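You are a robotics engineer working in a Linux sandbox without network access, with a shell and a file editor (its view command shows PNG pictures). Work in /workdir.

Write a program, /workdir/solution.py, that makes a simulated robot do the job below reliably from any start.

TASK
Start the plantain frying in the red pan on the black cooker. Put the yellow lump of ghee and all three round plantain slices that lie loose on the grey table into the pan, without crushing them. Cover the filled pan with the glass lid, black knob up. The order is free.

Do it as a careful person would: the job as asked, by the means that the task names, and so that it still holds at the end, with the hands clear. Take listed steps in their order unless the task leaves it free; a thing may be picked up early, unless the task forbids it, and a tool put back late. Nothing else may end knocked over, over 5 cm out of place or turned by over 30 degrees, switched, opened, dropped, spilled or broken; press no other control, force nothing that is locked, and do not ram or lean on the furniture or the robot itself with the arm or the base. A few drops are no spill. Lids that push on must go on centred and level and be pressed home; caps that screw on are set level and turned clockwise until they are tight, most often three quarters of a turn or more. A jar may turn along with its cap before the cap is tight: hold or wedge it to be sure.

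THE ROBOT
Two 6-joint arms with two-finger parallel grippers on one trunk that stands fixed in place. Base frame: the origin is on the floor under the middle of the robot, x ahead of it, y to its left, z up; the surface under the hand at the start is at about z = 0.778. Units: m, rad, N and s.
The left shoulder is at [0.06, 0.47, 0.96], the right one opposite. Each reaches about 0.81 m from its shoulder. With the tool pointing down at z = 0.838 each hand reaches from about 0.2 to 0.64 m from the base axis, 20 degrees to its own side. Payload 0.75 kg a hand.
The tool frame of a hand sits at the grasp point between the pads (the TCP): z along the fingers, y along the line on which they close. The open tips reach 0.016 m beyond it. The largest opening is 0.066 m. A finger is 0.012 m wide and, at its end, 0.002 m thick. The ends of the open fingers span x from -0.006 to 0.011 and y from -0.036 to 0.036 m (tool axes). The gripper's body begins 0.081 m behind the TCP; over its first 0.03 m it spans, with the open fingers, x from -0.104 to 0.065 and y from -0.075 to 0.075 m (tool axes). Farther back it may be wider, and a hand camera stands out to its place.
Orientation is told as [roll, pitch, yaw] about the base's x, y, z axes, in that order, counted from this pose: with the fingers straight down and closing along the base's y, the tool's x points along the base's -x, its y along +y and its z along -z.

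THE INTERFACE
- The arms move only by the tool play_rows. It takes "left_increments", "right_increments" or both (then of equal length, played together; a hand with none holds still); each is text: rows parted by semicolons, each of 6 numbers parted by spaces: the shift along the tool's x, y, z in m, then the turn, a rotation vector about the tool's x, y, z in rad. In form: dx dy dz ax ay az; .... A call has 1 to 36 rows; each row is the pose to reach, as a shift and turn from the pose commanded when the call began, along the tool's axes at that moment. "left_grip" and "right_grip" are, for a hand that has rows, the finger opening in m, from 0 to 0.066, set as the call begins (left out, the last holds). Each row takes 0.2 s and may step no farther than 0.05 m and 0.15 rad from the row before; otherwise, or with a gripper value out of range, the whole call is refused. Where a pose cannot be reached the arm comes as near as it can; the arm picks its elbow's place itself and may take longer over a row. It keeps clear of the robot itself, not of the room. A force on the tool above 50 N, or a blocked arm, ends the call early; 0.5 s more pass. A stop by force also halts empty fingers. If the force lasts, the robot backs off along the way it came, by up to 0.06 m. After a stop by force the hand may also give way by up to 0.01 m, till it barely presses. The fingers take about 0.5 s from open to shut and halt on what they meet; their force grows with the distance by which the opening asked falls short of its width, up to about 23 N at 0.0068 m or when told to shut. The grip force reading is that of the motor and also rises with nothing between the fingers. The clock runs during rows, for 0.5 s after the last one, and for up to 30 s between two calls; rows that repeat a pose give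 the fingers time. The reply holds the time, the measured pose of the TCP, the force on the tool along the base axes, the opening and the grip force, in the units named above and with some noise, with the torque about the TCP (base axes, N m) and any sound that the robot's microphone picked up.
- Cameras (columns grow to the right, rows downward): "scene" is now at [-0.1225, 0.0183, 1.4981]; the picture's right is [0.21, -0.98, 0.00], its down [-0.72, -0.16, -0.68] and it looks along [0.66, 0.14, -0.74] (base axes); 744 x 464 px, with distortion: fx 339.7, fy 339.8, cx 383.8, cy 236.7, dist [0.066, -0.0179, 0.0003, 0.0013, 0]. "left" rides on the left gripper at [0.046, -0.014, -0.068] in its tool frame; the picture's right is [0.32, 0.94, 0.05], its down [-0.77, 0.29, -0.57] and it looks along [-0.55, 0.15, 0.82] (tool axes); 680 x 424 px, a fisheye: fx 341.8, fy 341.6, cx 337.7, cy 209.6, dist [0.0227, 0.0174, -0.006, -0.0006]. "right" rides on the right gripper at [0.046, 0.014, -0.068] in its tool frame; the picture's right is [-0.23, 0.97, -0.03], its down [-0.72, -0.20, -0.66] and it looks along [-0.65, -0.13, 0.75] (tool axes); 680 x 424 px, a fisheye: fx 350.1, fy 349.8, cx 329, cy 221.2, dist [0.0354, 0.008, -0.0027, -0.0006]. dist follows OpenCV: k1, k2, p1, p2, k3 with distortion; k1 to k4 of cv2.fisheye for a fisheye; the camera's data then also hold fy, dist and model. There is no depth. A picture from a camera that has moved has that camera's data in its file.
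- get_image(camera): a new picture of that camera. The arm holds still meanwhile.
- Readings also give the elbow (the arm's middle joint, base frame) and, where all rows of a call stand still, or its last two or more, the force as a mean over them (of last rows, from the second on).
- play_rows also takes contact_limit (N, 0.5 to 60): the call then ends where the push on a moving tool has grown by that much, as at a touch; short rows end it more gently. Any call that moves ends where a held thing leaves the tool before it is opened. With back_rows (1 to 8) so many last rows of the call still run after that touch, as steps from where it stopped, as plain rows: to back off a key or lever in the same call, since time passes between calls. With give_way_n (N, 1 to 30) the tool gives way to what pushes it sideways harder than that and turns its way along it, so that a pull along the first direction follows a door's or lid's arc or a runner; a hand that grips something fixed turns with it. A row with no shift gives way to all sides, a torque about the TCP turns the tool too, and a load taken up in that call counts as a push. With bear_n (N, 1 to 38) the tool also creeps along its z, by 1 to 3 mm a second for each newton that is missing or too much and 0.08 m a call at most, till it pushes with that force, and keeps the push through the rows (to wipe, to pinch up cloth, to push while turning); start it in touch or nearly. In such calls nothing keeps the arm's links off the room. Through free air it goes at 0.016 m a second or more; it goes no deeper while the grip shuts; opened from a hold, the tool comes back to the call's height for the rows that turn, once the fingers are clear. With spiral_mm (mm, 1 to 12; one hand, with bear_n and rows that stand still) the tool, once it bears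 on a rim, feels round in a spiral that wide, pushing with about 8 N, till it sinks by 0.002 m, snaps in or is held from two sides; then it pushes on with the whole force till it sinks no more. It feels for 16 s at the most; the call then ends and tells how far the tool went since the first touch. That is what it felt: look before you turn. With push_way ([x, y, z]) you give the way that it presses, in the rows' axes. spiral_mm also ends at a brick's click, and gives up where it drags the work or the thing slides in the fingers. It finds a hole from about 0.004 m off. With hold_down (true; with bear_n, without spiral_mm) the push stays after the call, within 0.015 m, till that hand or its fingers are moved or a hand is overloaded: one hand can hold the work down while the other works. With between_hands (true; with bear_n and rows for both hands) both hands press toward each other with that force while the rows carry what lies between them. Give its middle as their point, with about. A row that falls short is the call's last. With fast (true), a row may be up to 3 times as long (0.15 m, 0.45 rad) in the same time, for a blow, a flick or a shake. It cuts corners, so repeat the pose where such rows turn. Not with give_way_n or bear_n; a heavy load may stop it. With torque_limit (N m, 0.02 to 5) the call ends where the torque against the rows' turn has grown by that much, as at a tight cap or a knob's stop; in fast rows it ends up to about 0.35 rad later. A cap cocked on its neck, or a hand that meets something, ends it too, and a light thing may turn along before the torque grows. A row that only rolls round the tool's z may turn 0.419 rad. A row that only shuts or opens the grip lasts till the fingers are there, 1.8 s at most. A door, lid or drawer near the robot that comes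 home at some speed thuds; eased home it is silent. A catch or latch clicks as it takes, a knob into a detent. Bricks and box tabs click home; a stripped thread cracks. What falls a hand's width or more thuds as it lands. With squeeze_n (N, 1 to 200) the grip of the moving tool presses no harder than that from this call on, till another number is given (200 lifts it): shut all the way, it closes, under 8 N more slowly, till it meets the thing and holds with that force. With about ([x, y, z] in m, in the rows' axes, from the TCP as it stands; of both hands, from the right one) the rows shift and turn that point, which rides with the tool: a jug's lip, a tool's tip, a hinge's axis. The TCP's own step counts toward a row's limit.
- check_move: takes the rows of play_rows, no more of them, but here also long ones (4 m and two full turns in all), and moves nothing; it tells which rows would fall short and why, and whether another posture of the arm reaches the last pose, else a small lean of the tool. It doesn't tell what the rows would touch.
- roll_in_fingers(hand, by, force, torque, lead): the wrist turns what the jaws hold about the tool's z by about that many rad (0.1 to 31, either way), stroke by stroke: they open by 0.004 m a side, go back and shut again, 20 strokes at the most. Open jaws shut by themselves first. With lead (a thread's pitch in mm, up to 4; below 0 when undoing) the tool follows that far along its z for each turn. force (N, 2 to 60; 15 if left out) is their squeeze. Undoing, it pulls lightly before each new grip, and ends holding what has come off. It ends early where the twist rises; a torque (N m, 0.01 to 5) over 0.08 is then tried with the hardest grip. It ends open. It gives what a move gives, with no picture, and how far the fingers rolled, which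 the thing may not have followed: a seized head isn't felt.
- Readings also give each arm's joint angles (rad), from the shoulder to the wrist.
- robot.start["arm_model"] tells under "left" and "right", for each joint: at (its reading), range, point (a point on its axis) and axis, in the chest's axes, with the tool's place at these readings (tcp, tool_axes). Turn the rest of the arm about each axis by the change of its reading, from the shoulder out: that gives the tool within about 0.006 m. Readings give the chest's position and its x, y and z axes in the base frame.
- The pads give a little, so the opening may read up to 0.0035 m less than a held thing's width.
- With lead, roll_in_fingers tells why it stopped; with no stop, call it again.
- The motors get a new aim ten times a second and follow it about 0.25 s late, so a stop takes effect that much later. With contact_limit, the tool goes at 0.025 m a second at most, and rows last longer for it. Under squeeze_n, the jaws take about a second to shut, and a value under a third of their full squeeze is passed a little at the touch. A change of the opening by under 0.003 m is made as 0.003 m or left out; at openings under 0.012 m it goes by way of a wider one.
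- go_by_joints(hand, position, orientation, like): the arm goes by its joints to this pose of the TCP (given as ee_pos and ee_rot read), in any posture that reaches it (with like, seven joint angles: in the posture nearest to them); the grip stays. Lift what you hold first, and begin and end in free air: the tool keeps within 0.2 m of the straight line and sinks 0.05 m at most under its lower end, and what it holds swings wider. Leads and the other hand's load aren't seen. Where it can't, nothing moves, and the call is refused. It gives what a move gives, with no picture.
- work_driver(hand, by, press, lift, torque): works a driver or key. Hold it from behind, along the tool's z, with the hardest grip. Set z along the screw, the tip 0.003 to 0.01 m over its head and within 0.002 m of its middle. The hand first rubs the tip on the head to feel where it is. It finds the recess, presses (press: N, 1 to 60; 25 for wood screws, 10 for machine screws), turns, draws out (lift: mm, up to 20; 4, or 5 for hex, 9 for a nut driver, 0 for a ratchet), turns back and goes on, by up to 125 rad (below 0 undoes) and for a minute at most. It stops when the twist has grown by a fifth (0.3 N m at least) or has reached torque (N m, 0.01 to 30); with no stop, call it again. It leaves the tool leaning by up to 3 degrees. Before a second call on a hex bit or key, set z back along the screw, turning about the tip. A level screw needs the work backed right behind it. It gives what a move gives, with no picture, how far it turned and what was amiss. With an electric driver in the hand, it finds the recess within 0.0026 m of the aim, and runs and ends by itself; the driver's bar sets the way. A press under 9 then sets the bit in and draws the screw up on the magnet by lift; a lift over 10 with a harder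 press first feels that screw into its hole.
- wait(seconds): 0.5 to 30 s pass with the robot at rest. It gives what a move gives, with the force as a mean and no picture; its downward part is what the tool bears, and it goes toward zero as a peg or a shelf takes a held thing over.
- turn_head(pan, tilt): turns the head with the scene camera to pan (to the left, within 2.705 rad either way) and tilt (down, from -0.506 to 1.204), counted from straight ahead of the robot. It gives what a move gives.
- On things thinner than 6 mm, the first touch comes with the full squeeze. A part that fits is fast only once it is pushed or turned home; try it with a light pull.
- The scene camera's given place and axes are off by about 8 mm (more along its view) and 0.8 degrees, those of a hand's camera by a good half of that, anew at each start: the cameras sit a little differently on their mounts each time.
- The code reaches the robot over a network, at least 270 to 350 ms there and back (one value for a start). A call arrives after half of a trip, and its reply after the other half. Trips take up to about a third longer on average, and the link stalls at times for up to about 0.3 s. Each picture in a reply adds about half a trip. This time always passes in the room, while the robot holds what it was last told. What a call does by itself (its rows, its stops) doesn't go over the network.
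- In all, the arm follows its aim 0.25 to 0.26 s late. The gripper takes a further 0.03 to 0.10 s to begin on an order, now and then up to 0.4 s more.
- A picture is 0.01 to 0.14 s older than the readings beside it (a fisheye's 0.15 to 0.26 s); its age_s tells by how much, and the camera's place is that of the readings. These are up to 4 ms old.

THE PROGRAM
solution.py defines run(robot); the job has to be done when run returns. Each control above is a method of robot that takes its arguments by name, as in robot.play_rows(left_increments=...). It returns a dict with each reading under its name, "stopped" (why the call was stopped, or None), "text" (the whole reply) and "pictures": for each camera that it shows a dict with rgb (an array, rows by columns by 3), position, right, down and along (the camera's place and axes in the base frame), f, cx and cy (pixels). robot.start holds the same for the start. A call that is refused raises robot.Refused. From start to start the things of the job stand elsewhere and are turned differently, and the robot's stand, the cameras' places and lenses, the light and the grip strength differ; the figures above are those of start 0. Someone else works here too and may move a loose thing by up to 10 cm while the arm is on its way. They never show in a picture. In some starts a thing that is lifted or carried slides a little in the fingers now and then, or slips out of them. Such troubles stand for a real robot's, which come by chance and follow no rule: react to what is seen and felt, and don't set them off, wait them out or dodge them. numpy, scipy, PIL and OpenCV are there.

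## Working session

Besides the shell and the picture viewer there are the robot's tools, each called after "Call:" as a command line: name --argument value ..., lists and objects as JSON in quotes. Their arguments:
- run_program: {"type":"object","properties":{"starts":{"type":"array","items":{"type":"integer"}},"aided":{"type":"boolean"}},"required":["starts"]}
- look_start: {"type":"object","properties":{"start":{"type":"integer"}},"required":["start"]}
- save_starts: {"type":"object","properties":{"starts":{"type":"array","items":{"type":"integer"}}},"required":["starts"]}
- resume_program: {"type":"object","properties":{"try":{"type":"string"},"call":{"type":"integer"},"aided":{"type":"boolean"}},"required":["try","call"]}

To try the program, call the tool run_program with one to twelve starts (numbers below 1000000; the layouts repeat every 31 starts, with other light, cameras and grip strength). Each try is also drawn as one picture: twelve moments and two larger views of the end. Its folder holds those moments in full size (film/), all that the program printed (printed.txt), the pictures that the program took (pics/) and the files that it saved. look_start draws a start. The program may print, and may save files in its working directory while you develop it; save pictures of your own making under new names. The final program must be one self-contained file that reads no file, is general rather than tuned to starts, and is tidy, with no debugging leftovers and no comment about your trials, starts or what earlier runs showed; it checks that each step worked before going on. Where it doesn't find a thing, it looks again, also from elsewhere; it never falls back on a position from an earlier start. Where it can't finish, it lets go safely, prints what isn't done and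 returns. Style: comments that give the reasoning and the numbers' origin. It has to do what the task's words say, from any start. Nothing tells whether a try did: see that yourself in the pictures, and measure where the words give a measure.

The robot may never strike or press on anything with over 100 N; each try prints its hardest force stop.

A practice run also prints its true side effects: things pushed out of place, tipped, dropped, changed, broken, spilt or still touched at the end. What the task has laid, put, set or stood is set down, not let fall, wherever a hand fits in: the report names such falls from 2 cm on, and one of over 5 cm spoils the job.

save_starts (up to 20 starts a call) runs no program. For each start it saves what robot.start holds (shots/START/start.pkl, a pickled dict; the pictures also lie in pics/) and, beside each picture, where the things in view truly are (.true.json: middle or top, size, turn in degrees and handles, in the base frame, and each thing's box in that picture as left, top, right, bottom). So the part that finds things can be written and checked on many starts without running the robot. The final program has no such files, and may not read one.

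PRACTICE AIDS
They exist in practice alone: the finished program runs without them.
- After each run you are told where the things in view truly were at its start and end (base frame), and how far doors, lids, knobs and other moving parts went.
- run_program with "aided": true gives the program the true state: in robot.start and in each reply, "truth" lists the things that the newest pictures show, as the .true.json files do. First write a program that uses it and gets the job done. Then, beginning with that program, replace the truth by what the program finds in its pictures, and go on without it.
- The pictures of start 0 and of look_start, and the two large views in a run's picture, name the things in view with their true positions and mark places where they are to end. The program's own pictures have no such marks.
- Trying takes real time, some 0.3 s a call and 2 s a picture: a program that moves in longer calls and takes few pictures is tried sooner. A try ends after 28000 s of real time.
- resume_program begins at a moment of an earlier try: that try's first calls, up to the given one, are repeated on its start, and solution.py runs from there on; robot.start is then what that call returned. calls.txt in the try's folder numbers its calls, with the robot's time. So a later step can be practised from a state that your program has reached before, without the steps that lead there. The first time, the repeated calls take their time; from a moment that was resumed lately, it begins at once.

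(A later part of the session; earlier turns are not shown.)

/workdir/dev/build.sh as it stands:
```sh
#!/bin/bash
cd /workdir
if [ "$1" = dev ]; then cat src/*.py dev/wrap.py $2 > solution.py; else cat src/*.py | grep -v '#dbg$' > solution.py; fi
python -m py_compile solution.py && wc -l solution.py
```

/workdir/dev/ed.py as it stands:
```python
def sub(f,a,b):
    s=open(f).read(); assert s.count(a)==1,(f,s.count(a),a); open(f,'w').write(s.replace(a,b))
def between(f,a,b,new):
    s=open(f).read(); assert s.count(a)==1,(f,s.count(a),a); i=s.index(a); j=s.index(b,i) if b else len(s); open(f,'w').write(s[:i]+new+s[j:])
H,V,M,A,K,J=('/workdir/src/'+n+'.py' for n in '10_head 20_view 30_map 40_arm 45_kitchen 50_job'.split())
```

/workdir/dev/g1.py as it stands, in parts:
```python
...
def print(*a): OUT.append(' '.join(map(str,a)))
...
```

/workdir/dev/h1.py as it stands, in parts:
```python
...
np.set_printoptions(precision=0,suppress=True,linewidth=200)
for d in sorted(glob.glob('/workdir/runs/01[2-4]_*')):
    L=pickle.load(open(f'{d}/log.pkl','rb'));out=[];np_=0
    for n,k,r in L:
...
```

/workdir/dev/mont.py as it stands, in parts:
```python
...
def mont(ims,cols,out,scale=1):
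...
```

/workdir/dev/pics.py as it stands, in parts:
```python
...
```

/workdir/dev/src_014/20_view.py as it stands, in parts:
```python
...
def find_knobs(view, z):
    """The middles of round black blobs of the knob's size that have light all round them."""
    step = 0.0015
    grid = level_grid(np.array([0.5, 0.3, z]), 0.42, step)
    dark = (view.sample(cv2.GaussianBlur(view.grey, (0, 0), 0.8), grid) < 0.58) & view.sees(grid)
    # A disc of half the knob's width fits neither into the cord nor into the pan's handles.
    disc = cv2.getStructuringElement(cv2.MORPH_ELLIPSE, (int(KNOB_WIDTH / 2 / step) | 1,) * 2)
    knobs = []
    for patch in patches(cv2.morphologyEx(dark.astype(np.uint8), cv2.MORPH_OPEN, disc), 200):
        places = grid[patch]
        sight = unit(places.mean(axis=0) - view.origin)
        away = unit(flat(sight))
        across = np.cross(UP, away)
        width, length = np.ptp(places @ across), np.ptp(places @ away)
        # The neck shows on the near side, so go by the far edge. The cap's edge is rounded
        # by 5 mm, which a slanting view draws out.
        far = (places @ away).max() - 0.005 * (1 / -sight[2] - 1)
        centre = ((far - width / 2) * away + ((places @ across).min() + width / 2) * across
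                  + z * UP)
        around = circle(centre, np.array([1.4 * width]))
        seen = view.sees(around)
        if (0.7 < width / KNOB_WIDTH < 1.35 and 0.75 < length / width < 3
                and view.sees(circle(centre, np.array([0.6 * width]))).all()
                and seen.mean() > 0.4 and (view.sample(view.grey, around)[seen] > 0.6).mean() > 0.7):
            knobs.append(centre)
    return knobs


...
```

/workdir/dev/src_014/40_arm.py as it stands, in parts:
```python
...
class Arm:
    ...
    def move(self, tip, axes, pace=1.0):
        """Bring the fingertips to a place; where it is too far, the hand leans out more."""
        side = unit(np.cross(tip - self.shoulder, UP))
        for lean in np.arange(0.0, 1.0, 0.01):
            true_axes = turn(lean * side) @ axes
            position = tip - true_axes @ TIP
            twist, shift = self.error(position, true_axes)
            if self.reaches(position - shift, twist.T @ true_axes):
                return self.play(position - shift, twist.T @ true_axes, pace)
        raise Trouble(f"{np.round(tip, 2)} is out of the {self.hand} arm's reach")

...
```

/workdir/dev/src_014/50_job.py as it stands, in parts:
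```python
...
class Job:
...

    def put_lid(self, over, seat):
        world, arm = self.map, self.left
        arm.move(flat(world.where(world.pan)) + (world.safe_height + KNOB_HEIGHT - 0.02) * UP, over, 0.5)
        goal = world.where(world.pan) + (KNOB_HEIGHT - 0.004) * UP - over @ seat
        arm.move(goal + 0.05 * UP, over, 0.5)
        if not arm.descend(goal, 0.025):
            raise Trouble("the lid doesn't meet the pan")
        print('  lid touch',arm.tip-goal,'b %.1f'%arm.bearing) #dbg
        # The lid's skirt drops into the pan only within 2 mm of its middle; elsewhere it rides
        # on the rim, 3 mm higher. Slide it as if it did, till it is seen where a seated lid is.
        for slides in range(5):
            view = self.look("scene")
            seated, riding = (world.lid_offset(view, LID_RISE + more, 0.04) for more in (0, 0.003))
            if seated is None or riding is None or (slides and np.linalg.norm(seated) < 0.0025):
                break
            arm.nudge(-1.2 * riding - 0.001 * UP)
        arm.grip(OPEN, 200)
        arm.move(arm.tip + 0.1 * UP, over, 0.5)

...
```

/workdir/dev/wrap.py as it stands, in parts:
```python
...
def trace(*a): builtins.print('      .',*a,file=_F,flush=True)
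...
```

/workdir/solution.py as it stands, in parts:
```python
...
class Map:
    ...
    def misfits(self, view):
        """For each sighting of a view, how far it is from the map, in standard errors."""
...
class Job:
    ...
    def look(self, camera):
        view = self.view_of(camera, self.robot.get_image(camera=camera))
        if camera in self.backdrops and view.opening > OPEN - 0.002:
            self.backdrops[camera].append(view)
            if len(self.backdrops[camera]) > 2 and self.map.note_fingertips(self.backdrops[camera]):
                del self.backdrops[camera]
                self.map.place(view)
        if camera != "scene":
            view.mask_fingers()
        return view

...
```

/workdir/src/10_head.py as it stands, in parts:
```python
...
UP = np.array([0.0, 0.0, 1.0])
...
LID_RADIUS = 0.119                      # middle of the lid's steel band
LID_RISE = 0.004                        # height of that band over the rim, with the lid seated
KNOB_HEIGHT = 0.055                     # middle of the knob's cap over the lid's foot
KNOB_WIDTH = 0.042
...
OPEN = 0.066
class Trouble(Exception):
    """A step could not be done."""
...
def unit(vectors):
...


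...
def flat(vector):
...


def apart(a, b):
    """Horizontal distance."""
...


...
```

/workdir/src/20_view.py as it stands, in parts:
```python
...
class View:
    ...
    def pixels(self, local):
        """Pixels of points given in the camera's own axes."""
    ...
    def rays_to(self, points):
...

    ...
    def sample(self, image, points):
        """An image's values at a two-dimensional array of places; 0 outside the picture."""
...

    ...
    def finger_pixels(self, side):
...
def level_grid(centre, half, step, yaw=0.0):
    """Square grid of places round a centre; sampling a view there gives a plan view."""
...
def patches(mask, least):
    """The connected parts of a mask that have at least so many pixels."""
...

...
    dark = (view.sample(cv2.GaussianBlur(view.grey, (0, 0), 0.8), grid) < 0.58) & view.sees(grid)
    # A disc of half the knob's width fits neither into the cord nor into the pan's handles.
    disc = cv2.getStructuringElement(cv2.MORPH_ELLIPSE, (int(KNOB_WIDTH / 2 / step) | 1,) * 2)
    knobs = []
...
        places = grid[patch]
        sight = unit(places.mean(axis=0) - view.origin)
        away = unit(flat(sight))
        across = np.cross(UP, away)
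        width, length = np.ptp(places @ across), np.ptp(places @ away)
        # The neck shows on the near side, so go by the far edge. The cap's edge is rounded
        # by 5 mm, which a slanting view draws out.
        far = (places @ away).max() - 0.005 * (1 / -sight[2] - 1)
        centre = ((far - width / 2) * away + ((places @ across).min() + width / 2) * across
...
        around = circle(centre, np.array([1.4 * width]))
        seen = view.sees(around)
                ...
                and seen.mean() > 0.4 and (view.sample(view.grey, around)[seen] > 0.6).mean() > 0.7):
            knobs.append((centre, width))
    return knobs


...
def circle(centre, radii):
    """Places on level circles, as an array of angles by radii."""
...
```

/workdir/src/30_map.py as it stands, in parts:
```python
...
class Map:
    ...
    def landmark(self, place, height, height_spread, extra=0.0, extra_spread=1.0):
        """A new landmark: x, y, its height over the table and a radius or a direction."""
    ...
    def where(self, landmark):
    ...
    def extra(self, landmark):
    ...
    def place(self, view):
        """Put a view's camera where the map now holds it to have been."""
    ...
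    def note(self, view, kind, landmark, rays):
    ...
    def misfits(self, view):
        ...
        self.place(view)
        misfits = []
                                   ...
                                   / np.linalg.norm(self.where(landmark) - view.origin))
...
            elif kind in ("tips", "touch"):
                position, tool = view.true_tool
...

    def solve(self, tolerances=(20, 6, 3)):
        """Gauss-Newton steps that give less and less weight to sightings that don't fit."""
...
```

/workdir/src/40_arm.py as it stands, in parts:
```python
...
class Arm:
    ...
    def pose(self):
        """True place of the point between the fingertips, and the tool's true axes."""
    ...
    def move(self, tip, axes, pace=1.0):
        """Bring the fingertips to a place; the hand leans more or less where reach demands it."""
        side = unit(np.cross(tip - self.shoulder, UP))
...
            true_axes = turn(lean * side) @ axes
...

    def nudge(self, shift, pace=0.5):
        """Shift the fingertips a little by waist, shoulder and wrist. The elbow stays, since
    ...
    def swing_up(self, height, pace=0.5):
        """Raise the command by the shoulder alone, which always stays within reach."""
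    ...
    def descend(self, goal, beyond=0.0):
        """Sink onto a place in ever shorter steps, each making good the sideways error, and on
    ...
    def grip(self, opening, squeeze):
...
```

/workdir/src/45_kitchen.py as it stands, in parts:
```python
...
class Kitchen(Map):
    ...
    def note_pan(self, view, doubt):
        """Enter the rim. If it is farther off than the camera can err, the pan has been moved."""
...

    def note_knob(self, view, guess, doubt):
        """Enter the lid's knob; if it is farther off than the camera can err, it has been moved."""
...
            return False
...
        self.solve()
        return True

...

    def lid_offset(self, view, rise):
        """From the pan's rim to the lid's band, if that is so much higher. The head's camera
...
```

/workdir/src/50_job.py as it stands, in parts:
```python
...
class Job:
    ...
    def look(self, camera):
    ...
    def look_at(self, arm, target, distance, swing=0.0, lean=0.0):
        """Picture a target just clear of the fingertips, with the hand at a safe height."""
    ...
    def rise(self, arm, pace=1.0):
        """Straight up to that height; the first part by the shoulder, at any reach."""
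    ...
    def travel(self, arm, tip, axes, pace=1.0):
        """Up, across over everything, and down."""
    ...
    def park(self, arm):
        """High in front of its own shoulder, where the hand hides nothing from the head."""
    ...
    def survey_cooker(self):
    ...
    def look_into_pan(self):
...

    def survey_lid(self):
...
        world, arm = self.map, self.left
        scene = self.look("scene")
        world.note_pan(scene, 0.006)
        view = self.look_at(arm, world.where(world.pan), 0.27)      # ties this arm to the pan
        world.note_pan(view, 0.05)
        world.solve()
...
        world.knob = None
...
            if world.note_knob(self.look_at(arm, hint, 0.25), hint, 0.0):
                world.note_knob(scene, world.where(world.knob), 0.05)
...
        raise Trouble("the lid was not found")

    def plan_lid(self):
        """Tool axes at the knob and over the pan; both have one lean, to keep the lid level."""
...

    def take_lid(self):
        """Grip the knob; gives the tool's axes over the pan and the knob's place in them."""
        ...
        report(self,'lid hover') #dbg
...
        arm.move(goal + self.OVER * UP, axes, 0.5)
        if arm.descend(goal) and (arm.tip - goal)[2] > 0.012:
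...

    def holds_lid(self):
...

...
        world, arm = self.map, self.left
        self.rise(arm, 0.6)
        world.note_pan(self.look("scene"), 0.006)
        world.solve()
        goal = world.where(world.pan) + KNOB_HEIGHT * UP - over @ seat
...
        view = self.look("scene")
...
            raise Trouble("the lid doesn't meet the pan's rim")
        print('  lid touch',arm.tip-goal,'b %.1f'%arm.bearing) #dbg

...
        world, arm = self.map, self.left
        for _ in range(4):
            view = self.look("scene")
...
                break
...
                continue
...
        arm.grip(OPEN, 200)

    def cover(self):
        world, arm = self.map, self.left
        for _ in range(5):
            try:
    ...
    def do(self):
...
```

```bash
cd /workdir/dev && python - <<'EOF'
from ed import *
# move: lean either way
sub(A,'''where it is too far, the hand leans out more."""''','''the hand leans more or less where reach demands it."""''')
sub(A,'for lean in np.arange(0.0, 1.0, 0.01):','for lean in sorted(np.arange(-50, 100) * 0.01, key=abs):')
# knob finder with width
between(V,'def find_knobs','    dark = ','''def find_knobs(view, guess, span):
    """Middles and widths of round black blobs of the knob's size with light all round them."""
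    step = span / 300
    grid = level_grid(guess, span, step)
''')
sub(V,'''    for patch in patches(cv2.morphologyEx(dark.astype(np.uint8), cv2.MORPH_OPEN, disc), 200):
''','''    for patch in patches(cv2.morphologyEx(dark.astype(np.uint8), cv2.MORPH_OPEN, disc), disc.size):
''')
sub(V,'''                  + z * UP)''','''                  + guess[2] * UP)''')
sub(V,'knobs.append(centre)','knobs.append((centre, width))')
between(K,'    def note_knob','    def lid_offset','''    def note_knob(self, view, guess, doubt):
        """Enter the lid's knob; if it is farther off than the camera can err, it has been moved."""
        knobs = find_knobs(view, flat(guess) + (self.table + KNOB_HEIGHT) * UP, 0.18)
        print('  knobs',view.camera,[((k-guess).round(4),round(w,4)) for k,w in knobs]) #dbg
        if not knobs:
            return False
        knob, width = min(knobs, key=lambda found: apart(found[0], guess))
        ray, distance = view.rays_to(knob), np.linalg.norm(knob - view.origin)
        if (self.knob is None
                or np.linalg.norm(view.rays_to(self.where(self.knob)) - ray) * distance > doubt):
            self.knob = self.landmark(knob, KNOB_HEIGHT, 0.003, KNOB_WIDTH, 0.001)
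        self.note(view, "point", self.knob, ray)
        self.note(view, "width", self.knob, width / distance)
        self.solve()
        return True

    def cord_side(self, view):
        """The way from the knob to where the black cord lies on the lid's band; 0 if it doesn't."""
        band = flat(self.where(self.knob)) + (self.table + 0.015) * UP
        darkest = view.sample(view.grey, circle(band, LID_RADIUS + np.arange(-7, 15) * 0.002))
        pull = np.maximum(0.55 - darkest.min(axis=1), 0) @ circle(np.zeros(3), [1.0])[:, 0]
        print('  cord',pull) #dbg
        return unit(pull) if np.linalg.norm(pull) > 3 else np.zeros(3)      # 3: some 6 cm of cord

''')
sub(M,'''            elif kind in ("tips", "touch"):''','''            elif kind == "width":
                distance = np.linalg.norm(self.where(landmark) - view.origin)
                misfit = np.array([self.extra(landmark) / distance - rays]) / (2 * self.PIXEL)
            elif kind in ("tips", "touch"):''')
between(J,'    def survey_lid','    def plan_lid','''    def survey_lid(self):
        """Map the lid's knob; gives the way from it to the cord, if that lies on the lid."""
        world, arm = self.map, self.left
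        scene = self.look("scene")
        world.note_pan(scene, 0.006)
        view = self.look_at(arm, world.where(world.pan), 0.27)      # ties this arm to the pan
        world.note_pan(view, 0.05)
        world.solve()
        middle = np.array([0.45, 0.3, world.table + KNOB_HEIGHT])   # of the table's left half
        hints = [knob for knob, _ in find_knobs(scene, middle, 0.42)
                 if apart(knob, arm.shoulder) < 0.75]
        world.knob = None
        for hint in sorted(hints, key=lambda knob: -knob[1]) + [middle, middle + [0, 0.2, 0]]:
            if world.note_knob(self.look_at(arm, hint, 0.25), hint, 0.0):
                world.note_knob(scene, world.where(world.knob), 0.05)
                return world.cord_side(scene)
        raise Trouble("the lid was not found")

''')
sub(J,'''        # So deep, the pads are wide enough to keep the lid from swinging, and clear the glass.
        goal = world.where(knob) + axes @ [0.001, 0.0, 0.019]
''','''        # The glass is 22 mm under the cap's middle; tips that touch it would drag the lid.
        goal = world.where(knob) + axes @ [0.001, 0.0, 0.014]
''')
between(J,'    def put_lid','    def do(','''    def bring_lid(self, over, seat):
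        """Carry the lid over the pan and lower it till it touches the rim."""
        world, arm = self.map, self.left
        self.rise(arm, 0.6)
        world.note_pan(self.look("scene"), 0.006)
        world.solve()
        goal = world.where(world.pan) + KNOB_HEIGHT * UP - over @ seat
        self.travel(arm, goal + 0.05 * UP, over, 0.7)
        # Along the line of sight, an error of height looks like an offset, so that counts half.
        view = self.look("scene")
        offset = world.lid_offset(view, LID_RISE + (arm.tip - goal)[2])
        sight = unit(flat(goal - view.origin))
        goal = flat(arm.tip) + goal[2] * UP - offset + 0.5 * (offset @ sight) * sight
        if not arm.descend(goal, 0.025) or (arm.tip - goal)[2] > 0.022:
            raise Trouble("the lid doesn't meet the pan's rim")
        print('  lid touch',arm.tip-goal,'b %.1f'%arm.bearing) #dbg

    def seat_lid(self):
        """The lid's skirt drops into the pan only within 2 mm of its middle; elsewhere it rides
        on the rim, 3 mm higher. Shift it till it is seen where a seated lid is, and let go."""
        world, arm = self.map, self.left
        for _ in range(4):
            view = self.look("scene")
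            if np.linalg.norm(world.lid_offset(view, LID_RISE)) < 0.002:
                break
            offset = world.lid_offset(view, LID_RISE + 0.003)
            if np.linalg.norm(offset) < 0.0055:
                arm.nudge(-1.2 * offset - 0.001 * UP)
                continue
            # Farther off, its other edge hangs inside the pan and would drag that along.
            goal = arm.tip - offset
            arm.nudge(0.002 * unit(offset))
            arm.swing_up(0.08)
            print('  lifted',arm.tip-goal) #dbg
            arm.descend(goal, 0.02)
        arm.grip(OPEN, 200)

    def cover(self):
        world, arm = self.map, self.left
        for _ in range(5):
            try:
                if not self.holds_lid():
                    arm.grip(OPEN, 200)
                    self.park(arm)
                    cord = self.survey_lid()
                    hold = self.take_lid()
                    if cord.any():      # lifted where it lies, the lid would take the cord along
                        tip, axes = arm.pose()
                        arm.move(tip - 0.04 * cord + 0.035 * UP, axes, 0.3)
                        print('  sidestep',arm.tip-tip);self.look('left');self.look('scene') #dbg
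                self.bring_lid(*hold)
                for again in range(3):
                    if again:
                        arm.grip(0.0, 200)
                    self.seat_lid()
                    if np.linalg.norm(world.lid_offset(self.look("scene"), LID_RISE)) < 0.004:
                        break
                self.park(arm)
                if np.linalg.norm(world.lid_offset(self.look("scene"), LID_RISE)) < 0.008:
                    return True
            except Trouble as trouble:
                print(f"Looking again: {trouble}.")
                if self.holds_lid(): return #dbg
        return False

''')
EOF
cat > lidonly.py <<'EOF'

def _run(robot):
    job=Job(robot);job.survey_cooker();job.look_into_pan();job.park(job.right);print('Covered',job.cover())
EOF
cat > ld.sh <<'EOF'
#!/bin/bash
for d in "$@"; do echo -n "${d##*start}: "; grep -v '^      \.' $d/trace.txt | sed -n '/knobs/,$p' | grep 'knobs left\|cord\|sidestep\|lifted\|lid touch\|gripped\|Looking\|lid ring\|lidtruth\|MOVED\|lid lean' | python -c "
import sys,re
o='';last=''
for l in sys.stdin:
    if 'cord' not in l and 'lean' not in l: l=re.sub(r'-?0\.\d{2,4}\b|-?0\.(?=[ ,\]])',lambda m:'%.0f'%(1000*float(m.group())) if 'knobs' not in l else '%.1f'%(1000*float(m.group())),l)
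    l=' '.join(l.split()).replace('[ ','[').replace(' ]',']')
    for a,b in (('lid ring','R'),('lidtruth','='),('gripped knob','G'),('lid touch','T'),('np.float64',''),('array',''),('knobs left','K'),(' 0]',']'),(' -0]',']'),(' tilt ','t'),('(',''),(')','')): l=l.replace(a,b)
    l=re.sub(r' foot.*','',l)
    if l[0]=='=':
        if l==last: continue
        last=l
    o+=' '+l[:90]
print(o)"; done
EOF
chmod +x ld.sh; cd ..; dev/build.sh dev dev/lidonly.py
```

```text
1540 solution.py
```

Call:
run_program --starts '[4,13,14,21,28,3]' --aided true

```text
start 4: the program ran to its end; ended at 91 s after 60 calls; force stops 0; side effects: none; picture: runs/016_start4/film.png
truly, at the start (base frame, m): ghee lump middle [0.648, -0.18, 0.785]; red kadai pan middle [0.404, 0.034, 0.882], turned 96.0 degrees; plantain slice middle [0.651, -0.26, 0.781]; plantain slice middle [0.63, -0.331, 0.783]; plantain slice middle [0.706, -0.217, 0.781]; glass pan lid middle [0.427, 0.484, 0.806], turned 172.0 degrees; lock key middle [0.324, -0.184, 0.835], slid to -0.0 (shut 0.0, open 0.001); timer key middle [0.349, -0.184, 0.835], slid to -0.0 (shut 0.0, open 0.001); down key middle [0.372, -0.183, 0.835], slid to -0.0 (shut 0.0, open 0.001); induction cooker middle [0.421, -0.026, 0.806], turned 1.0 degrees; menu key middle [0.51, -0.18, 0.835], slid to -0.0 (shut 0.0, open 0.001)
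truly, at the end (base frame, m): ghee lump middle [0.648, -0.18, 0.785]; red kadai pan middle [0.404, 0.034, 0.882], turned 96.0 degrees; plantain slice middle [0.651, -0.26, 0.781]; plantain slice middle [0.63, -0.331, 0.783]; plantain slice middle [0.706, -0.217, 0.781]; glass pan lid middle [0.405, 0.033, 0.928], turned 96.0 degrees; induction cooker cord middle [0.432, 0.439, 0.802]; socket switch middle [0.379, 0.789, 0.966], turned to 8.0 degrees (shut -8.0, open 8.0); induction cooker plug middle [0.453, 0.789, 0.966], turned 1.0 degrees
truly, parts that move: lock key slides from 0 (shut) to 1 (open) mm: -0 at the start, -0 to -0 on the way, -0 at the end; timer key slides from 0 (shut) to 1 (open) mm: -0 at the start, -0 to -0 on the way, -0 at the end; down key slides from 0 (shut) to 1 (open) mm: -0 at the start, -0 to -0 on the way, -0 at the end; menu key slides from 0 (shut) to 1 (open) mm: -0 at the start, -0 to -0 on the way, -0 at the end; socket switch turns from -8 (shut) to 8 (open) degrees: 8 at the start, 8 to 8 on the way, 8 at the end; up key slides from 0 (shut) to 1 (open) mm: -0 at the start, -0 to -0 on the way, -0 at the end; power key slides from 0 (shut) to 1 (open) mm: -0 at the start, -0 to -0 on the way, -0 at the end; kitchen scale tare button slides from 0 (shut) to 2 (open) mm: -0 at the start, -0 to -0 on the way, -0 at the end
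Covered True

start 13: the program ran to its end; ended at 108 s after 73 calls; force stops 0; side effects: none; picture: runs/016_start13/film.png
truly, at the start (base frame, m): ghee lump middle [0.669, -0.209, 0.79]; red kadai pan middle [0.431, -0.004, 0.887], turned 158.0 degrees; plantain slice middle [0.675, -0.289, 0.786]; plantain slice middle [0.656, -0.361, 0.788]; plantain slice middle [0.729, -0.244, 0.787]; glass pan lid middle [0.448, 0.433, 0.812], turned -178.0 degrees; lock key middle [0.346, -0.225, 0.841], slid to -0.0 (shut 0.0, open 0.001); timer key middle [0.371, -0.224, 0.841], slid to -0.0 (shut 0.0, open 0.001); down key middle [0.394, -0.223, 0.841], slid to -0.0 (shut 0.0, open 0.001); induction cooker middle [0.437, -0.064, 0.811], turned 4.0 degrees
truly, at the end (base frame, m): ghee lump middle [0.669, -0.209, 0.79]; red kadai pan middle [0.431, -0.004, 0.887], turned 158.0 degrees; plantain slice middle [0.675, -0.289, 0.786]; plantain slice middle [0.656, -0.361, 0.788]; plantain slice middle [0.729, -0.244, 0.787]; glass pan lid middle [0.432, -0.003, 0.934], turned 86.0 degrees; socket switch middle [0.366, 0.749, 0.971], turned to 8.0 degrees (shut -8.0, open 8.0); induction cooker plug middle [0.44, 0.751, 0.971], turned 4.0 degrees; lock key middle [0.346, -0.225, 0.841], slid to -0.0 (shut 0.0, open 0.001); timer key middle [0.371, -0.224, 0.841], slid to -0.0 (shut 0.0, open 0.001); induction cooker cord middle [0.457, 0.404, 0.803]; down key middle [0.394, -0.223, 0.841], slid to -0.0 (shut 0.0, open 0.001)
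truly, parts that move: lock key slides from 0 (shut) to 1 (open) mm: -0 at the start, -0 to -0 on the way, -0 at the end; timer key slides from 0 (shut) to 1 (open) mm: -0 at the start, -0 to -0 on the way, -0 at the end; down key slides from 0 (shut) to 1 (open) mm: -0 at the start, -0 to -0 on the way, -0 at the end; menu key slides from 0 (shut) to 1 (open) mm: -0 at the start, -0 to -0 on the way, -0 at the end; socket switch turns from -8 (shut) to 8 (open) degrees: 8 at the start, 8 to 8 on the way, 8 at the end; power key slides from 0 (shut) to 1 (open) mm: -0 at the start, -0 to -0 on the way, -0 at the end; up key slides from 0 (shut) to 1 (open) mm: -0 at the start, -0 to -0 on the way, -0 at the end; kitchen scale tare button slides from 0 (shut) to 2 (open) mm: -0 at the start, -0 to -0 on the way, -0 at the end
Covered True

start 14: the program ran to its end; ended at 87 s after 57 calls; force stops 0; side effects: none; picture: runs/016_start14/film.png
truly, at the start (base frame, m): ghee lump middle [0.713, -0.159, 0.789]; red kadai pan middle [0.49, -0.024, 0.886], turned -107.0 degrees; plantain slice middle [0.72, -0.239, 0.785]; plantain slice middle [0.703, -0.311, 0.787]; plantain slice middle [0.773, -0.193, 0.786]; glass pan lid middle [0.488, 0.45, 0.811], turned -54.0 degrees; lock key middle [0.39, -0.182, 0.839], slid to -0.0 (shut 0.0, open 0.001); timer key middle [0.415, -0.18, 0.839], slid to -0.0 (shut 0.0, open 0.001); down key middle [0.437, -0.178, 0.839], slid to -0.0 (shut 0.0, open 0.001); induction cooker middle [0.477, -0.019, 0.81], turned 5.0 degrees
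truly, at the end (base frame, m): ghee lump middle [0.713, -0.159, 0.789]; red kadai pan middle [0.49, -0.024, 0.886], turned -107.0 degrees; plantain slice middle [0.72, -0.239, 0.785]; plantain slice middle [0.703, -0.311, 0.787]; plantain slice middle [0.773, -0.193, 0.786]; glass pan lid middle [0.489, -0.026, 0.933], turned -157.0 degrees; socket switch middle [0.389, 0.792, 0.97], turned to 8.0 degrees (shut -8.0, open 8.0); induction cooker cord middle [0.494, 0.442, 0.804]; induction cooker plug middle [0.463, 0.796, 0.97], turned 5.0 degrees
truly, parts that move: lock key slides from 0 (shut) to 1 (open) mm: -0 at the start, -0 to -0 on the way, -0 at the end; timer key slides from 0 (shut) to 1 (open) mm: -0 at the start, -0 to -0 on the way, -0 at the end; down key slides from 0 (shut) to 1 (open) mm: -0 at the start, -0 to -0 on the way, -0 at the end; socket switch turns from -8 (shut) to 8 (open) degrees: 8 at the start, 8 to 8 on the way, 8 at the end; up key slides from 0 (shut) to 1 (open) mm: -0 at the start, -0 to -0 on the way, -0 at the end; menu key slides from 0 (shut) to 1 (open) mm: -0 at the start, -0 to -0 on the way, -0 at the end; power key slides from 0 (shut) to 1 (open) mm: -0 at the start, -0 to -0 on the way, -0 at the end; kitchen scale tare button slides from 0 (shut) to 2 (open) mm: -0 at the start, -0 to -0 on the way, -0 at the end
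Covered True

start 21: the program ran to its end; ended at 92 s after 61 calls; force stops 0; side effects: none; picture: runs/016_start21/film.png
truly, at the start (base frame, m): ghee lump middle [0.688, -0.156, 0.791]; red kadai pan middle [0.507, 0.004, 0.888], turned 167.0 degrees; plantain slice middle [0.68, -0.235, 0.787]; plantain slice middle [0.65, -0.303, 0.789]; plantain slice middle [0.741, -0.2, 0.787]; glass pan lid middle [0.527, 0.448, 0.813], turned 163.0 degrees; lock key middle [0.366, -0.118, 0.841], slid to -0.0 (shut 0.0, open 0.001); timer key middle [0.391, -0.12, 0.841], slid to -0.0 (shut 0.0, open 0.001); down key middle [0.414, -0.123, 0.841], slid to -0.0 (shut 0.0, open 0.001); induction cooker middle [0.483, 0.026, 0.812], turned -6.0 degrees
truly, at the end (base frame, m): ghee lump middle [0.688, -0.156, 0.791]; red kadai pan middle [0.508, 0.003, 0.888], turned 168.0 degrees; plantain slice middle [0.68, -0.235, 0.787]; plantain slice middle [0.65, -0.303, 0.789]; plantain slice middle [0.741, -0.2, 0.787]; glass pan lid middle [0.509, 0.002, 0.934], turned 68.0 degrees
truly, parts that move: lock key slides from 0 (shut) to 1 (open) mm: -0 at the start, -0 to -0 on the way, -0 at the end; timer key slides from 0 (shut) to 1 (open) mm: -0 at the start, -0 to -0 on the way, -0 at the end; down key slides from 0 (shut) to 1 (open) mm: -0 at the start, -0 to -0 on the way, -0 at the end; up key slides from 0 (shut) to 1 (open) mm: -0 at the start, -0 to -0 on the way, -0 at the end; menu key slides from 0 (shut) to 1 (open) mm: -0 at the start, -0 to -0 on the way, -0 at the end; power key slides from 0 (shut) to 1 (open) mm: -0 at the start, -0 to -0 on the way, -0 at the end; socket switch turns from -8 (shut) to 8 (open) degrees: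 8 at the start, 8 to 8 on the way, 8 at the end
Covered True

start 28: the program ran to its end; ended at 124 s after 82 calls; force stops 0; side effects: none; picture: runs/016_start28/film.png
truly, at the start (base frame, m): ghee lump middle [0.677, -0.171, 0.794]; red kadai pan middle [0.468, 0.015, 0.891], turned 115.0 degrees; plantain slice middle [0.684, -0.251, 0.791]; plantain slice middle [0.668, -0.323, 0.792]; plantain slice middle [0.737, -0.205, 0.791]; glass pan lid middle [0.368, 0.433, 0.816], turned 68.0 degrees; lock key middle [0.354, -0.194, 0.845], slid to -0.0 (shut 0.0, open 0.001); timer key middle [0.379, -0.192, 0.845], slid to -0.0 (shut 0.0, open 0.001); down key middle [0.402, -0.19, 0.845], slid to -0.0 (shut 0.0, open 0.001); induction cooker middle [0.442, -0.031, 0.816], turned 5.0 degrees
truly, at the end (base frame, m): ghee lump middle [0.677, -0.171, 0.794]; red kadai pan middle [0.468, 0.013, 0.891], turned 115.0 degrees; plantain slice middle [0.684, -0.251, 0.791]; plantain slice middle [0.668, -0.323, 0.792]; plantain slice middle [0.737, -0.205, 0.791]; glass pan lid middle [0.469, 0.013, 0.938], turned -33.0 degrees; induction cooker cord middle [0.399, 0.427, 0.81]; socket switch middle [0.354, 0.78, 0.976], turned to 8.0 degrees (shut -8.0, open 8.0); induction cooker plug middle [0.427, 0.785, 0.976], turned 5.0 degrees; lock key middle [0.354, -0.194, 0.845], slid to -0.0 (shut 0.0, open 0.001)
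truly, parts that move: lock key slides from 0 (shut) to 1 (open) mm: -0 at the start, -0 to -0 on the way, -0 at the end; timer key slides from 0 (shut) to 1 (open) mm: -0 at the start, -0 to -0 on the way, -0 at the end; down key slides from 0 (shut) to 1 (open) mm: -0 at the start, -0 to -0 on the way, -0 at the end; socket switch turns from -8 (shut) to 8 (open) degrees: 8 at the start, 8 to 8 on the way, 8 at the end; up key slides from 0 (shut) to 1 (open) mm: -0 at the start, -0 to -0 on the way, -0 at the end; menu key slides from 0 (shut) to 1 (open) mm: -0 at the start, -0 to -0 on the way, -0 at the end; power key slides from 0 (shut) to 1 (open) mm: -0 at the start, -0 to -0 on the way, -0 at the end
Looking again: the lid is no longer where it was.
Covered True

start 3: the program ran to its end; ended at 131 s after 85 calls; force stops 0; side effects: none; picture: runs/016_start3/film.png
truly, at the start (base frame, m): ghee lump middle [0.671, -0.109, 0.784]; red kadai pan middle [0.456, 0.024, 0.881], turned -179.0 degrees; plantain slice middle [0.662, -0.189, 0.78]; plantain slice middle [0.632, -0.257, 0.782]; plantain slice middle [0.723, -0.154, 0.781]; glass pan lid middle [0.51, 0.547, 0.806], turned 55.0 degrees; lock key middle [0.35, -0.069, 0.835], slid to -0.0 (shut 0.0, open 0.001); timer key middle [0.374, -0.072, 0.835], slid to -0.0 (shut 0.0, open 0.001); down key middle [0.397, -0.075, 0.835], slid to -0.0 (shut 0.0, open 0.001); induction cooker middle [0.467, 0.074, 0.805], turned -6.0 degrees
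truly, at the end (base frame, m): ghee lump middle [0.671, -0.109, 0.784]; red kadai pan middle [0.456, 0.024, 0.881], turned -179.0 degrees; plantain slice middle [0.662, -0.189, 0.78]; plantain slice middle [0.632, -0.257, 0.782]; plantain slice middle [0.723, -0.154, 0.781]; glass pan lid middle [0.454, 0.023, 0.93], turned -53.0 degrees
truly, parts that move: lock key slides from 0 (shut) to 1 (open) mm: -0 at the start, -0 to -0 on the way, -0 at the end; timer key slides from 0 (shut) to 1 (open) mm: -0 at the start, -0 to -0 on the way, -0 at the end; down key slides from 0 (shut) to 1 (open) mm: -0 at the start, -0 to -0 on the way, -0 at the end; up key slides from 0 (shut) to 1 (open) mm: -0 at the start, -0 to -0 on the way, -0 at the end; menu key slides from 0 (shut) to 1 (open) mm: -0 at the start, -0 to -0 on the way, -0 at the end; power key slides from 0 (shut) to 1 (open) mm: -0 at the start, -0 to -0 on the way, -0 at the end; kitchen scale tare button slides from 0 (shut) to 2 (open) mm: -0 at the start, -0 to -0 on the way, -0 at the end; socket switch turns from -8 (shut) to 8 (open) degrees: 8 at the start, 8 to 8 on the way, 8 at the end
Looking again: the left arm halted: stopped in row 6 (left hand): the held thing left the tool; the commanded pose is now the measured one.
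Covered True
```

```bash
cd /workdir; dev/ld.sh runs/016_*; grep -B4 -A1 'held thing' runs/016_start3/trace.txt | sed 's/  */ /g;s/ q .*\]//' | cut -c1-150 | head -8; for d in runs/016_*; do grep -A1 'gripped knob' $d/trace.txt | grep pic | tr '\n' ' '; done
```

```text
13:  K [[-0.3, 5.1, 0.0], 39.6] cord [8.6503 -1.6397 0.] lid lean 0.54 swing 0.80 K [[3.3, -21.5, 0.6], 42.8] G [1] 40 b 2.1 sidestep [-42 10 21] R [16 19] = [0 19 96]t3 T [0 -0 -16] b 3.6 R [-4] = [-7 -1 50]t2 R [-6] lifted [-8 0 37] R [2] = [1 1 50]t2 R [0 1] = [1 1 47]t0 R [1 1]
14:  K [[-5.4, -9.7, 0.0], 41.4] cord [0.4499 -1.4138 0.] lid lean 0.72 swing 1.00 K [[7.2, -0.7, -0.3], 43.3] G [0 0 -2] 40 b 1.8 R [1 3] = [-3 2 75]t2 T [2 -0 -3] b 3.5 R [-0 -1] = [-1 -2 50]t1 R [-3 -1] = [-1 -2 47]t0 R [-2 -1]
21:  K [[3.2, -0.7, 0.0], 40.1] cord [2.8604 -1.8098 0.] lid lean 0.72 swing 0.90 K [[2.7, 14.0 , 0.5], 43.5] G [1 -0 -1] 41 b 2.0 sidestep [-37 20 14] R [4 6] = [0 6 78]t2 T [2 -2 -6] b 4.0 R [-2 -1] = [0 -1 46]t0 R [-5 -1] R [-1 -2] = [2 -2 46]t0 R [-0 -2] = [1 -1 46]t0 R [0 -2]
28:  K [[-4.8, 3.2, 0.0], 41.6] cord [2.5088 -1.1353 0.] lid lean 0.63 swing 1.00 K [[8.6, 33.2, 0.1], 48.1] Looking again: the lid is no longer where it was. K [[-1.2, 4.4, 0.0], 41.3] cord [2.6033 -1.1257 0.] lid lean 0.63 swing 1.00 K [[2.1, 25.1, 0.6], 43.8] G [1 0 1] 35 b 2.9 R [6 16] = [10 16 67]t5 T [1 -1 14] b 4.4 R [14 1] = [10 1 52]t0 R [11 1] lifted [7 2 22] R [0 -3] = [0 -2 47]t0 R [-2 -3] R [0 -3] = [0 -1 47]t0 R [-2 -3] R [1 -1] = [1 0 47]t0 R [1 -2] R [2 -1]
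3:  K [[-2.9, 3.8, 0.0], 40.0] cord [7.2113 -3.3397 0.] lid lean 0.51 swing 0.70 K [[-2.7, 17.2, 0.4], 43.0] G [0 0 -1] 37 b 1.6 Looking again: the left arm halted: stopped in row 6 left hand: the held thing left the to K [[-1.4, 3.3, 0.0], 39.5] cord [-3.4122 0.7096 0.] lid lean 0.51 swing 0.80 K [[-1.8, 8.8, 0.7], 42.5] G [1 -0 -2] 37 b 1.9 sidestep [32 -7 26] R [2 13] = [5 13 73]t3 T [0 -1 6] b 3.3 R [10 1] = [6 0 52]t0 R [8 1] lifted [6 0 42] R [-1 -1] = [-2 -2 50]t2 R [-0 -2] = [-2 -1 49]t1 R [0 -2]
4:  K [[0.5, 0.3, 0.0], 40.5] cord [9.7797 -3.9515 0.] lid lean 0.33 swing 0.40 K [[-3.3, 1.6, 0.4], 41.1] G [0 0 -1] 40 b 2.2 sidestep [-44 15 19] R [-3 1] = [-5 1 75]t1 T [4 -0 -6] b 5.4 R [1 -1] = [1 -1 46]t0 R [1 -1] R [1 -1]
 . 47.5 l 1 cmd [0.5111 0.5668 0.8305] err [-4.2 -1.6 -5.3] [-0.3 0.8 -0. ] b 1.2 w 0.0659 0.1 None
 . 49.2 l 1 cmd [0.5111 0.5668 0.8305] err [-4.1 -1.1 -5.5] [-0.3 0.8 0.2] b 1.6 w 0.037 31.1 None
 gripped knob [ 0.0001 0. -0.0007] 0.037 b 1.6
 [pic 9 call 32 left]
 . 52.2 l 6 cmd [0.471 0.5811 0.8602] err [ -2.6 -1.9 -14.2] [-0.6 1.7 -0.2] b 0.4 w 0.0 22.3 stopped in row 6 (left hand): the held thing left the to
Looking again: the left arm halted: stopped in row 6 (left hand): the held thing left the tool; the commanded pose is now the measured one.
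 . 54.1 l 1 cmd [0.4684 0.5792 0.846 ] err [-0.4 0.4 0. ] [0. 0. 0.2] b 0.1 w 0.0659 0.0 None
  [pic 9 call 32 left]   [pic 9 call 32 left]   [pic 9 call 32 left]   [pic 13 call 45 left]   [pic 9 call 32 left]   [pic 14 call 54 left]   [pic 9 call 32 left] 
```

```bash
cd /workdir; python dev/pics.py 4 0.62 0 016_3:8,9 016_28:12,13 016_4:8,9 016_21:8,9
```

```text
(no output)
```

View /workdir/dev/m1.png

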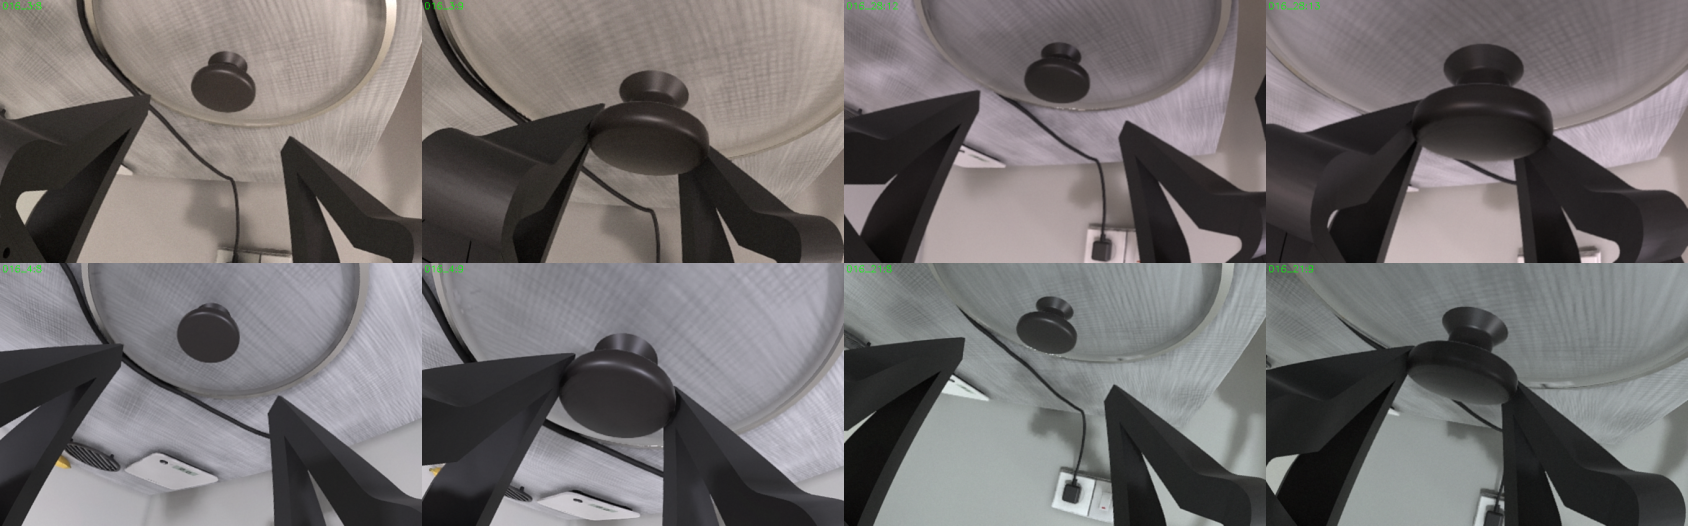

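```bash
cd /workdir/dev; cat > replay.py <<'EOF'
"""replay(run, npic) -> (module dict, job) with the run's own solution.py, stopped at the first call after picture npic"""
import pickle,sys,os,builtins
class Stop(BaseException): pass
def replay(run,npic,patch=lambda s:s):
    d='/workdir/runs/'+run.replace('_','_start');L=pickle.load(open(d+'/log.pkl','rb'));os.chdir('/tmp')
    G={};exec(patch(open(d+'/solution.py').read()),G);jobs=[];views=[]
    G['print']=lambda *a:None
    J=G['Job'];init=J.__init__;look=J.look
    def i2(s,r): jobs.append(s);init(s,r)
    def l2(s,c): v=look(s,c);views.append(v);return v
    J.__init__=i2;J.look=l2
    class R:
        start=L[0][2];Refused=KeyError;i=0;n=0
        def __getattr__(s,name):
            def f(**k):
                R.i+=1
                if R.n>=npic or R.i>=len(L): raise Stop
                assert L[R.i][0]==name,(R.i,name,L[R.i][0])
                R.n+=name=='get_image';return L[R.i][2]
            return f
    try: G['_run'](G['_Robot'](R()))
    except Stop: pass
    return G,jobs[0],views
EOF
cat > h4.py <<'EOF'
from replay import *
import numpy as np
for run,n in (('016_3',9),('016_28',13),('016_4',9),('016_21',9),('016_13',9),('016_14',9)):
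    G,job,V=replay(run,n);W=job.map;hv,gv=V[-2:];np.set_printoptions(precision=1,suppress=True,linewidth=200)
    p,ax=gv.true_tool;S=W.sightings[hv];ray,ang=S[-2][2],S[-1][2]
    k2=hv.origin+hv.axes@ray*.041/ang;t=p+ax@G['TIP']
    print(run,'open %.1f'%(1000*gv.opening),'map',1000*(W.where(W.knob)-t)@ax,'ray+width',1000*(k2-t)@ax,'w %.1f'%(1000*W.extra(W.knob)),'misfit',[m for m in W.misfits(hv)][-2:],'tips',[s[0] for v in W.sightings if v.camera=='left' for s in W.sightings[v]].count('tips'))
    print('     arm',1000*W.value['left','arm'],'mount',1000*W.value['left','mount'],'view',1000*W.value[hv])
EOF
python h4.py
```

```text
016_3 open 37.0 map [ -0.3  -0.6 -14.6] ray+width [ -0.5  -0.2 -15.5] w 41.3 misfit [array([-0.2, -0.5, -0.1]), array([0.1])] tips 1
     arm [-37.1 -14.    4.3  67.1  20.   -8.   -0.9   0.4  -0.7] mount [  1.7   6.1 -12.8 -10.1   7.2   6.3] view [-0.5  0.2  0.1 -5.  -2.8 -0. ]
016_28 open 35.3 map [  1.5  -0.1 -13.6] ray+width [  1.2   0.3 -14.8] w 41.5 misfit [array([-0.2, -0.7, -0.2]), array([0.3])] tips 1
     arm [-17.3 -26.5 -11.1  20.7  26.2 -19.7  -1.5   1.2  -4.2] mount [  6.8   7.5 -11.   -9.6   7.8  10.3] view [-0.4  0.1 -0.2 -4.7 -5.8 -0.2]
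016_4 open 40.5 map [ -0.8  -0.2 -14.8] ray+width [  0.1  -0.1 -17.1] w 41.7 misfit [array([-0.1,  0.1,  0. ]), array([0.])] tips 1
     arm [-16.6  12.2  -5.9  54.7 -36.6   2.5   0.1  -0.9  -1.3] mount [-0.3  1.9 -3.2 -3.8 -0.4  0.7] view [-0.1 -0.1 -0.2 -0.3 -1.4 -0. ]
016_21 open 41.0 map [ -0.7   0.5 -14.9] ray+width [ -0.4   0.5 -16.6] w 41.5 misfit [array([-0. , -0.2, -0.1]), array([0.])] tips 1
     arm [ -7.9 -11.1  -3.5  12.8 -28.3 -17.2  -0.9   0.4  -1.6] mount [-1.   1.5 -4.2 -7.7  3.8 -0.6] view [-0.2  0.1 -0.  -1.7 -2.   0. ]
016_13 open 39.6 map [ -1.1   2.7 -14. ] ray+width [ -0.1   2.2 -16.8] w 41.7 misfit [array([0.5, 0.5, 0.3]), array([-0.2])] tips 1
     arm [ 17.   18.3   0.9 -78.8   9.3  62.9   0.8  -0.8   2.7] mount [-4.2  0.7 -4.3 -2.   2.4 -2. ] view [ 0.5 -0.1  0.2  4.4  5.4  0.2]
016_14 open 39.8 map [ -1.4   0.7 -15.7] ray+width [ -0.6   0.4 -18.3] w 41.8 misfit [array([0.2, 0. , 0. ]), array([-0.])] tips 1
     arm [ -1.    4.6  -0.1  10.  -33.8  20.2  -0.4   0.3   0.8] mount [-1.9  0.7  0.9 -3.4 -0.9  4.7] view [ 0.1  0.   0.1 -0.8  1.5  0. ]
```

```bash
cd /workdir/dev; cat > h5.py <<'EOF'
from replay import *
import numpy as np,cv2
sys.path.insert(0,'/workdir/dev')
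from mont import mont
ims=[]
for run in ('016_3','016_28','016_4','016_21'):
    G,job,V=replay(run,8);W=job.map
    v=[v for v in W.sightings if v.camera=='left' and W.sightings[v][0][0]=='tips'][0]
    px=v.pixels(W.sightings[v][0][2]);L=[v]+[u for u in V if u.camera=='left'][:2]
    W.value['left','mount'][:]=0;W.place(v);nom=[v.finger_pixels(s)[0] for s in (1,-1)]
    print(run,px.round().tolist(),np.round(nom).tolist(),job.left.lens)
    for im in (np.max([u.rgb for u in L],axis=0),V[-1].rgb):
        for p,q in zip(px,nom):
            x,y=np.rint(p).astype(int);c=cv2.resize((im[y-50:y+50,x-50:x+50,::-1].clip(0,1.3)**.6*200).astype(np.uint8),None,fx=2,fy=2)
            cv2.circle(c,(100,100),3,(0,0,255),1);cv2.circle(c,tuple(np.rint(100+2*(q-p)).astype(int).tolist()),3,(0,255,0),1);ims.append(c)
mont(ims,8,'/workdir/dev/m1.png',1)
EOF
python h5.py
```

```text
016_3 [[469.0, 220.0], [198.0, 115.0]] [[471.0, 230.0], [230.0, 163.0]] [ 0.0538 -0.015  -0.0686]
016_28 [[458.0, 195.0], [145.0, 100.0]] [[460.0, 198.0], [197.0, 146.0]] [ 0.047  -0.0064 -0.0647]
016_4 [[451.0, 214.0], [196.0, 131.0]] [[444.0, 223.0], [194.0, 144.0]] [ 0.0486 -0.0053 -0.065 ]
016_21 [[436.0, 196.0], [182.0, 62.0]] [[434.0, 204.0], [194.0, 130.0]] [ 0.0519 -0.0086 -0.0699]
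```

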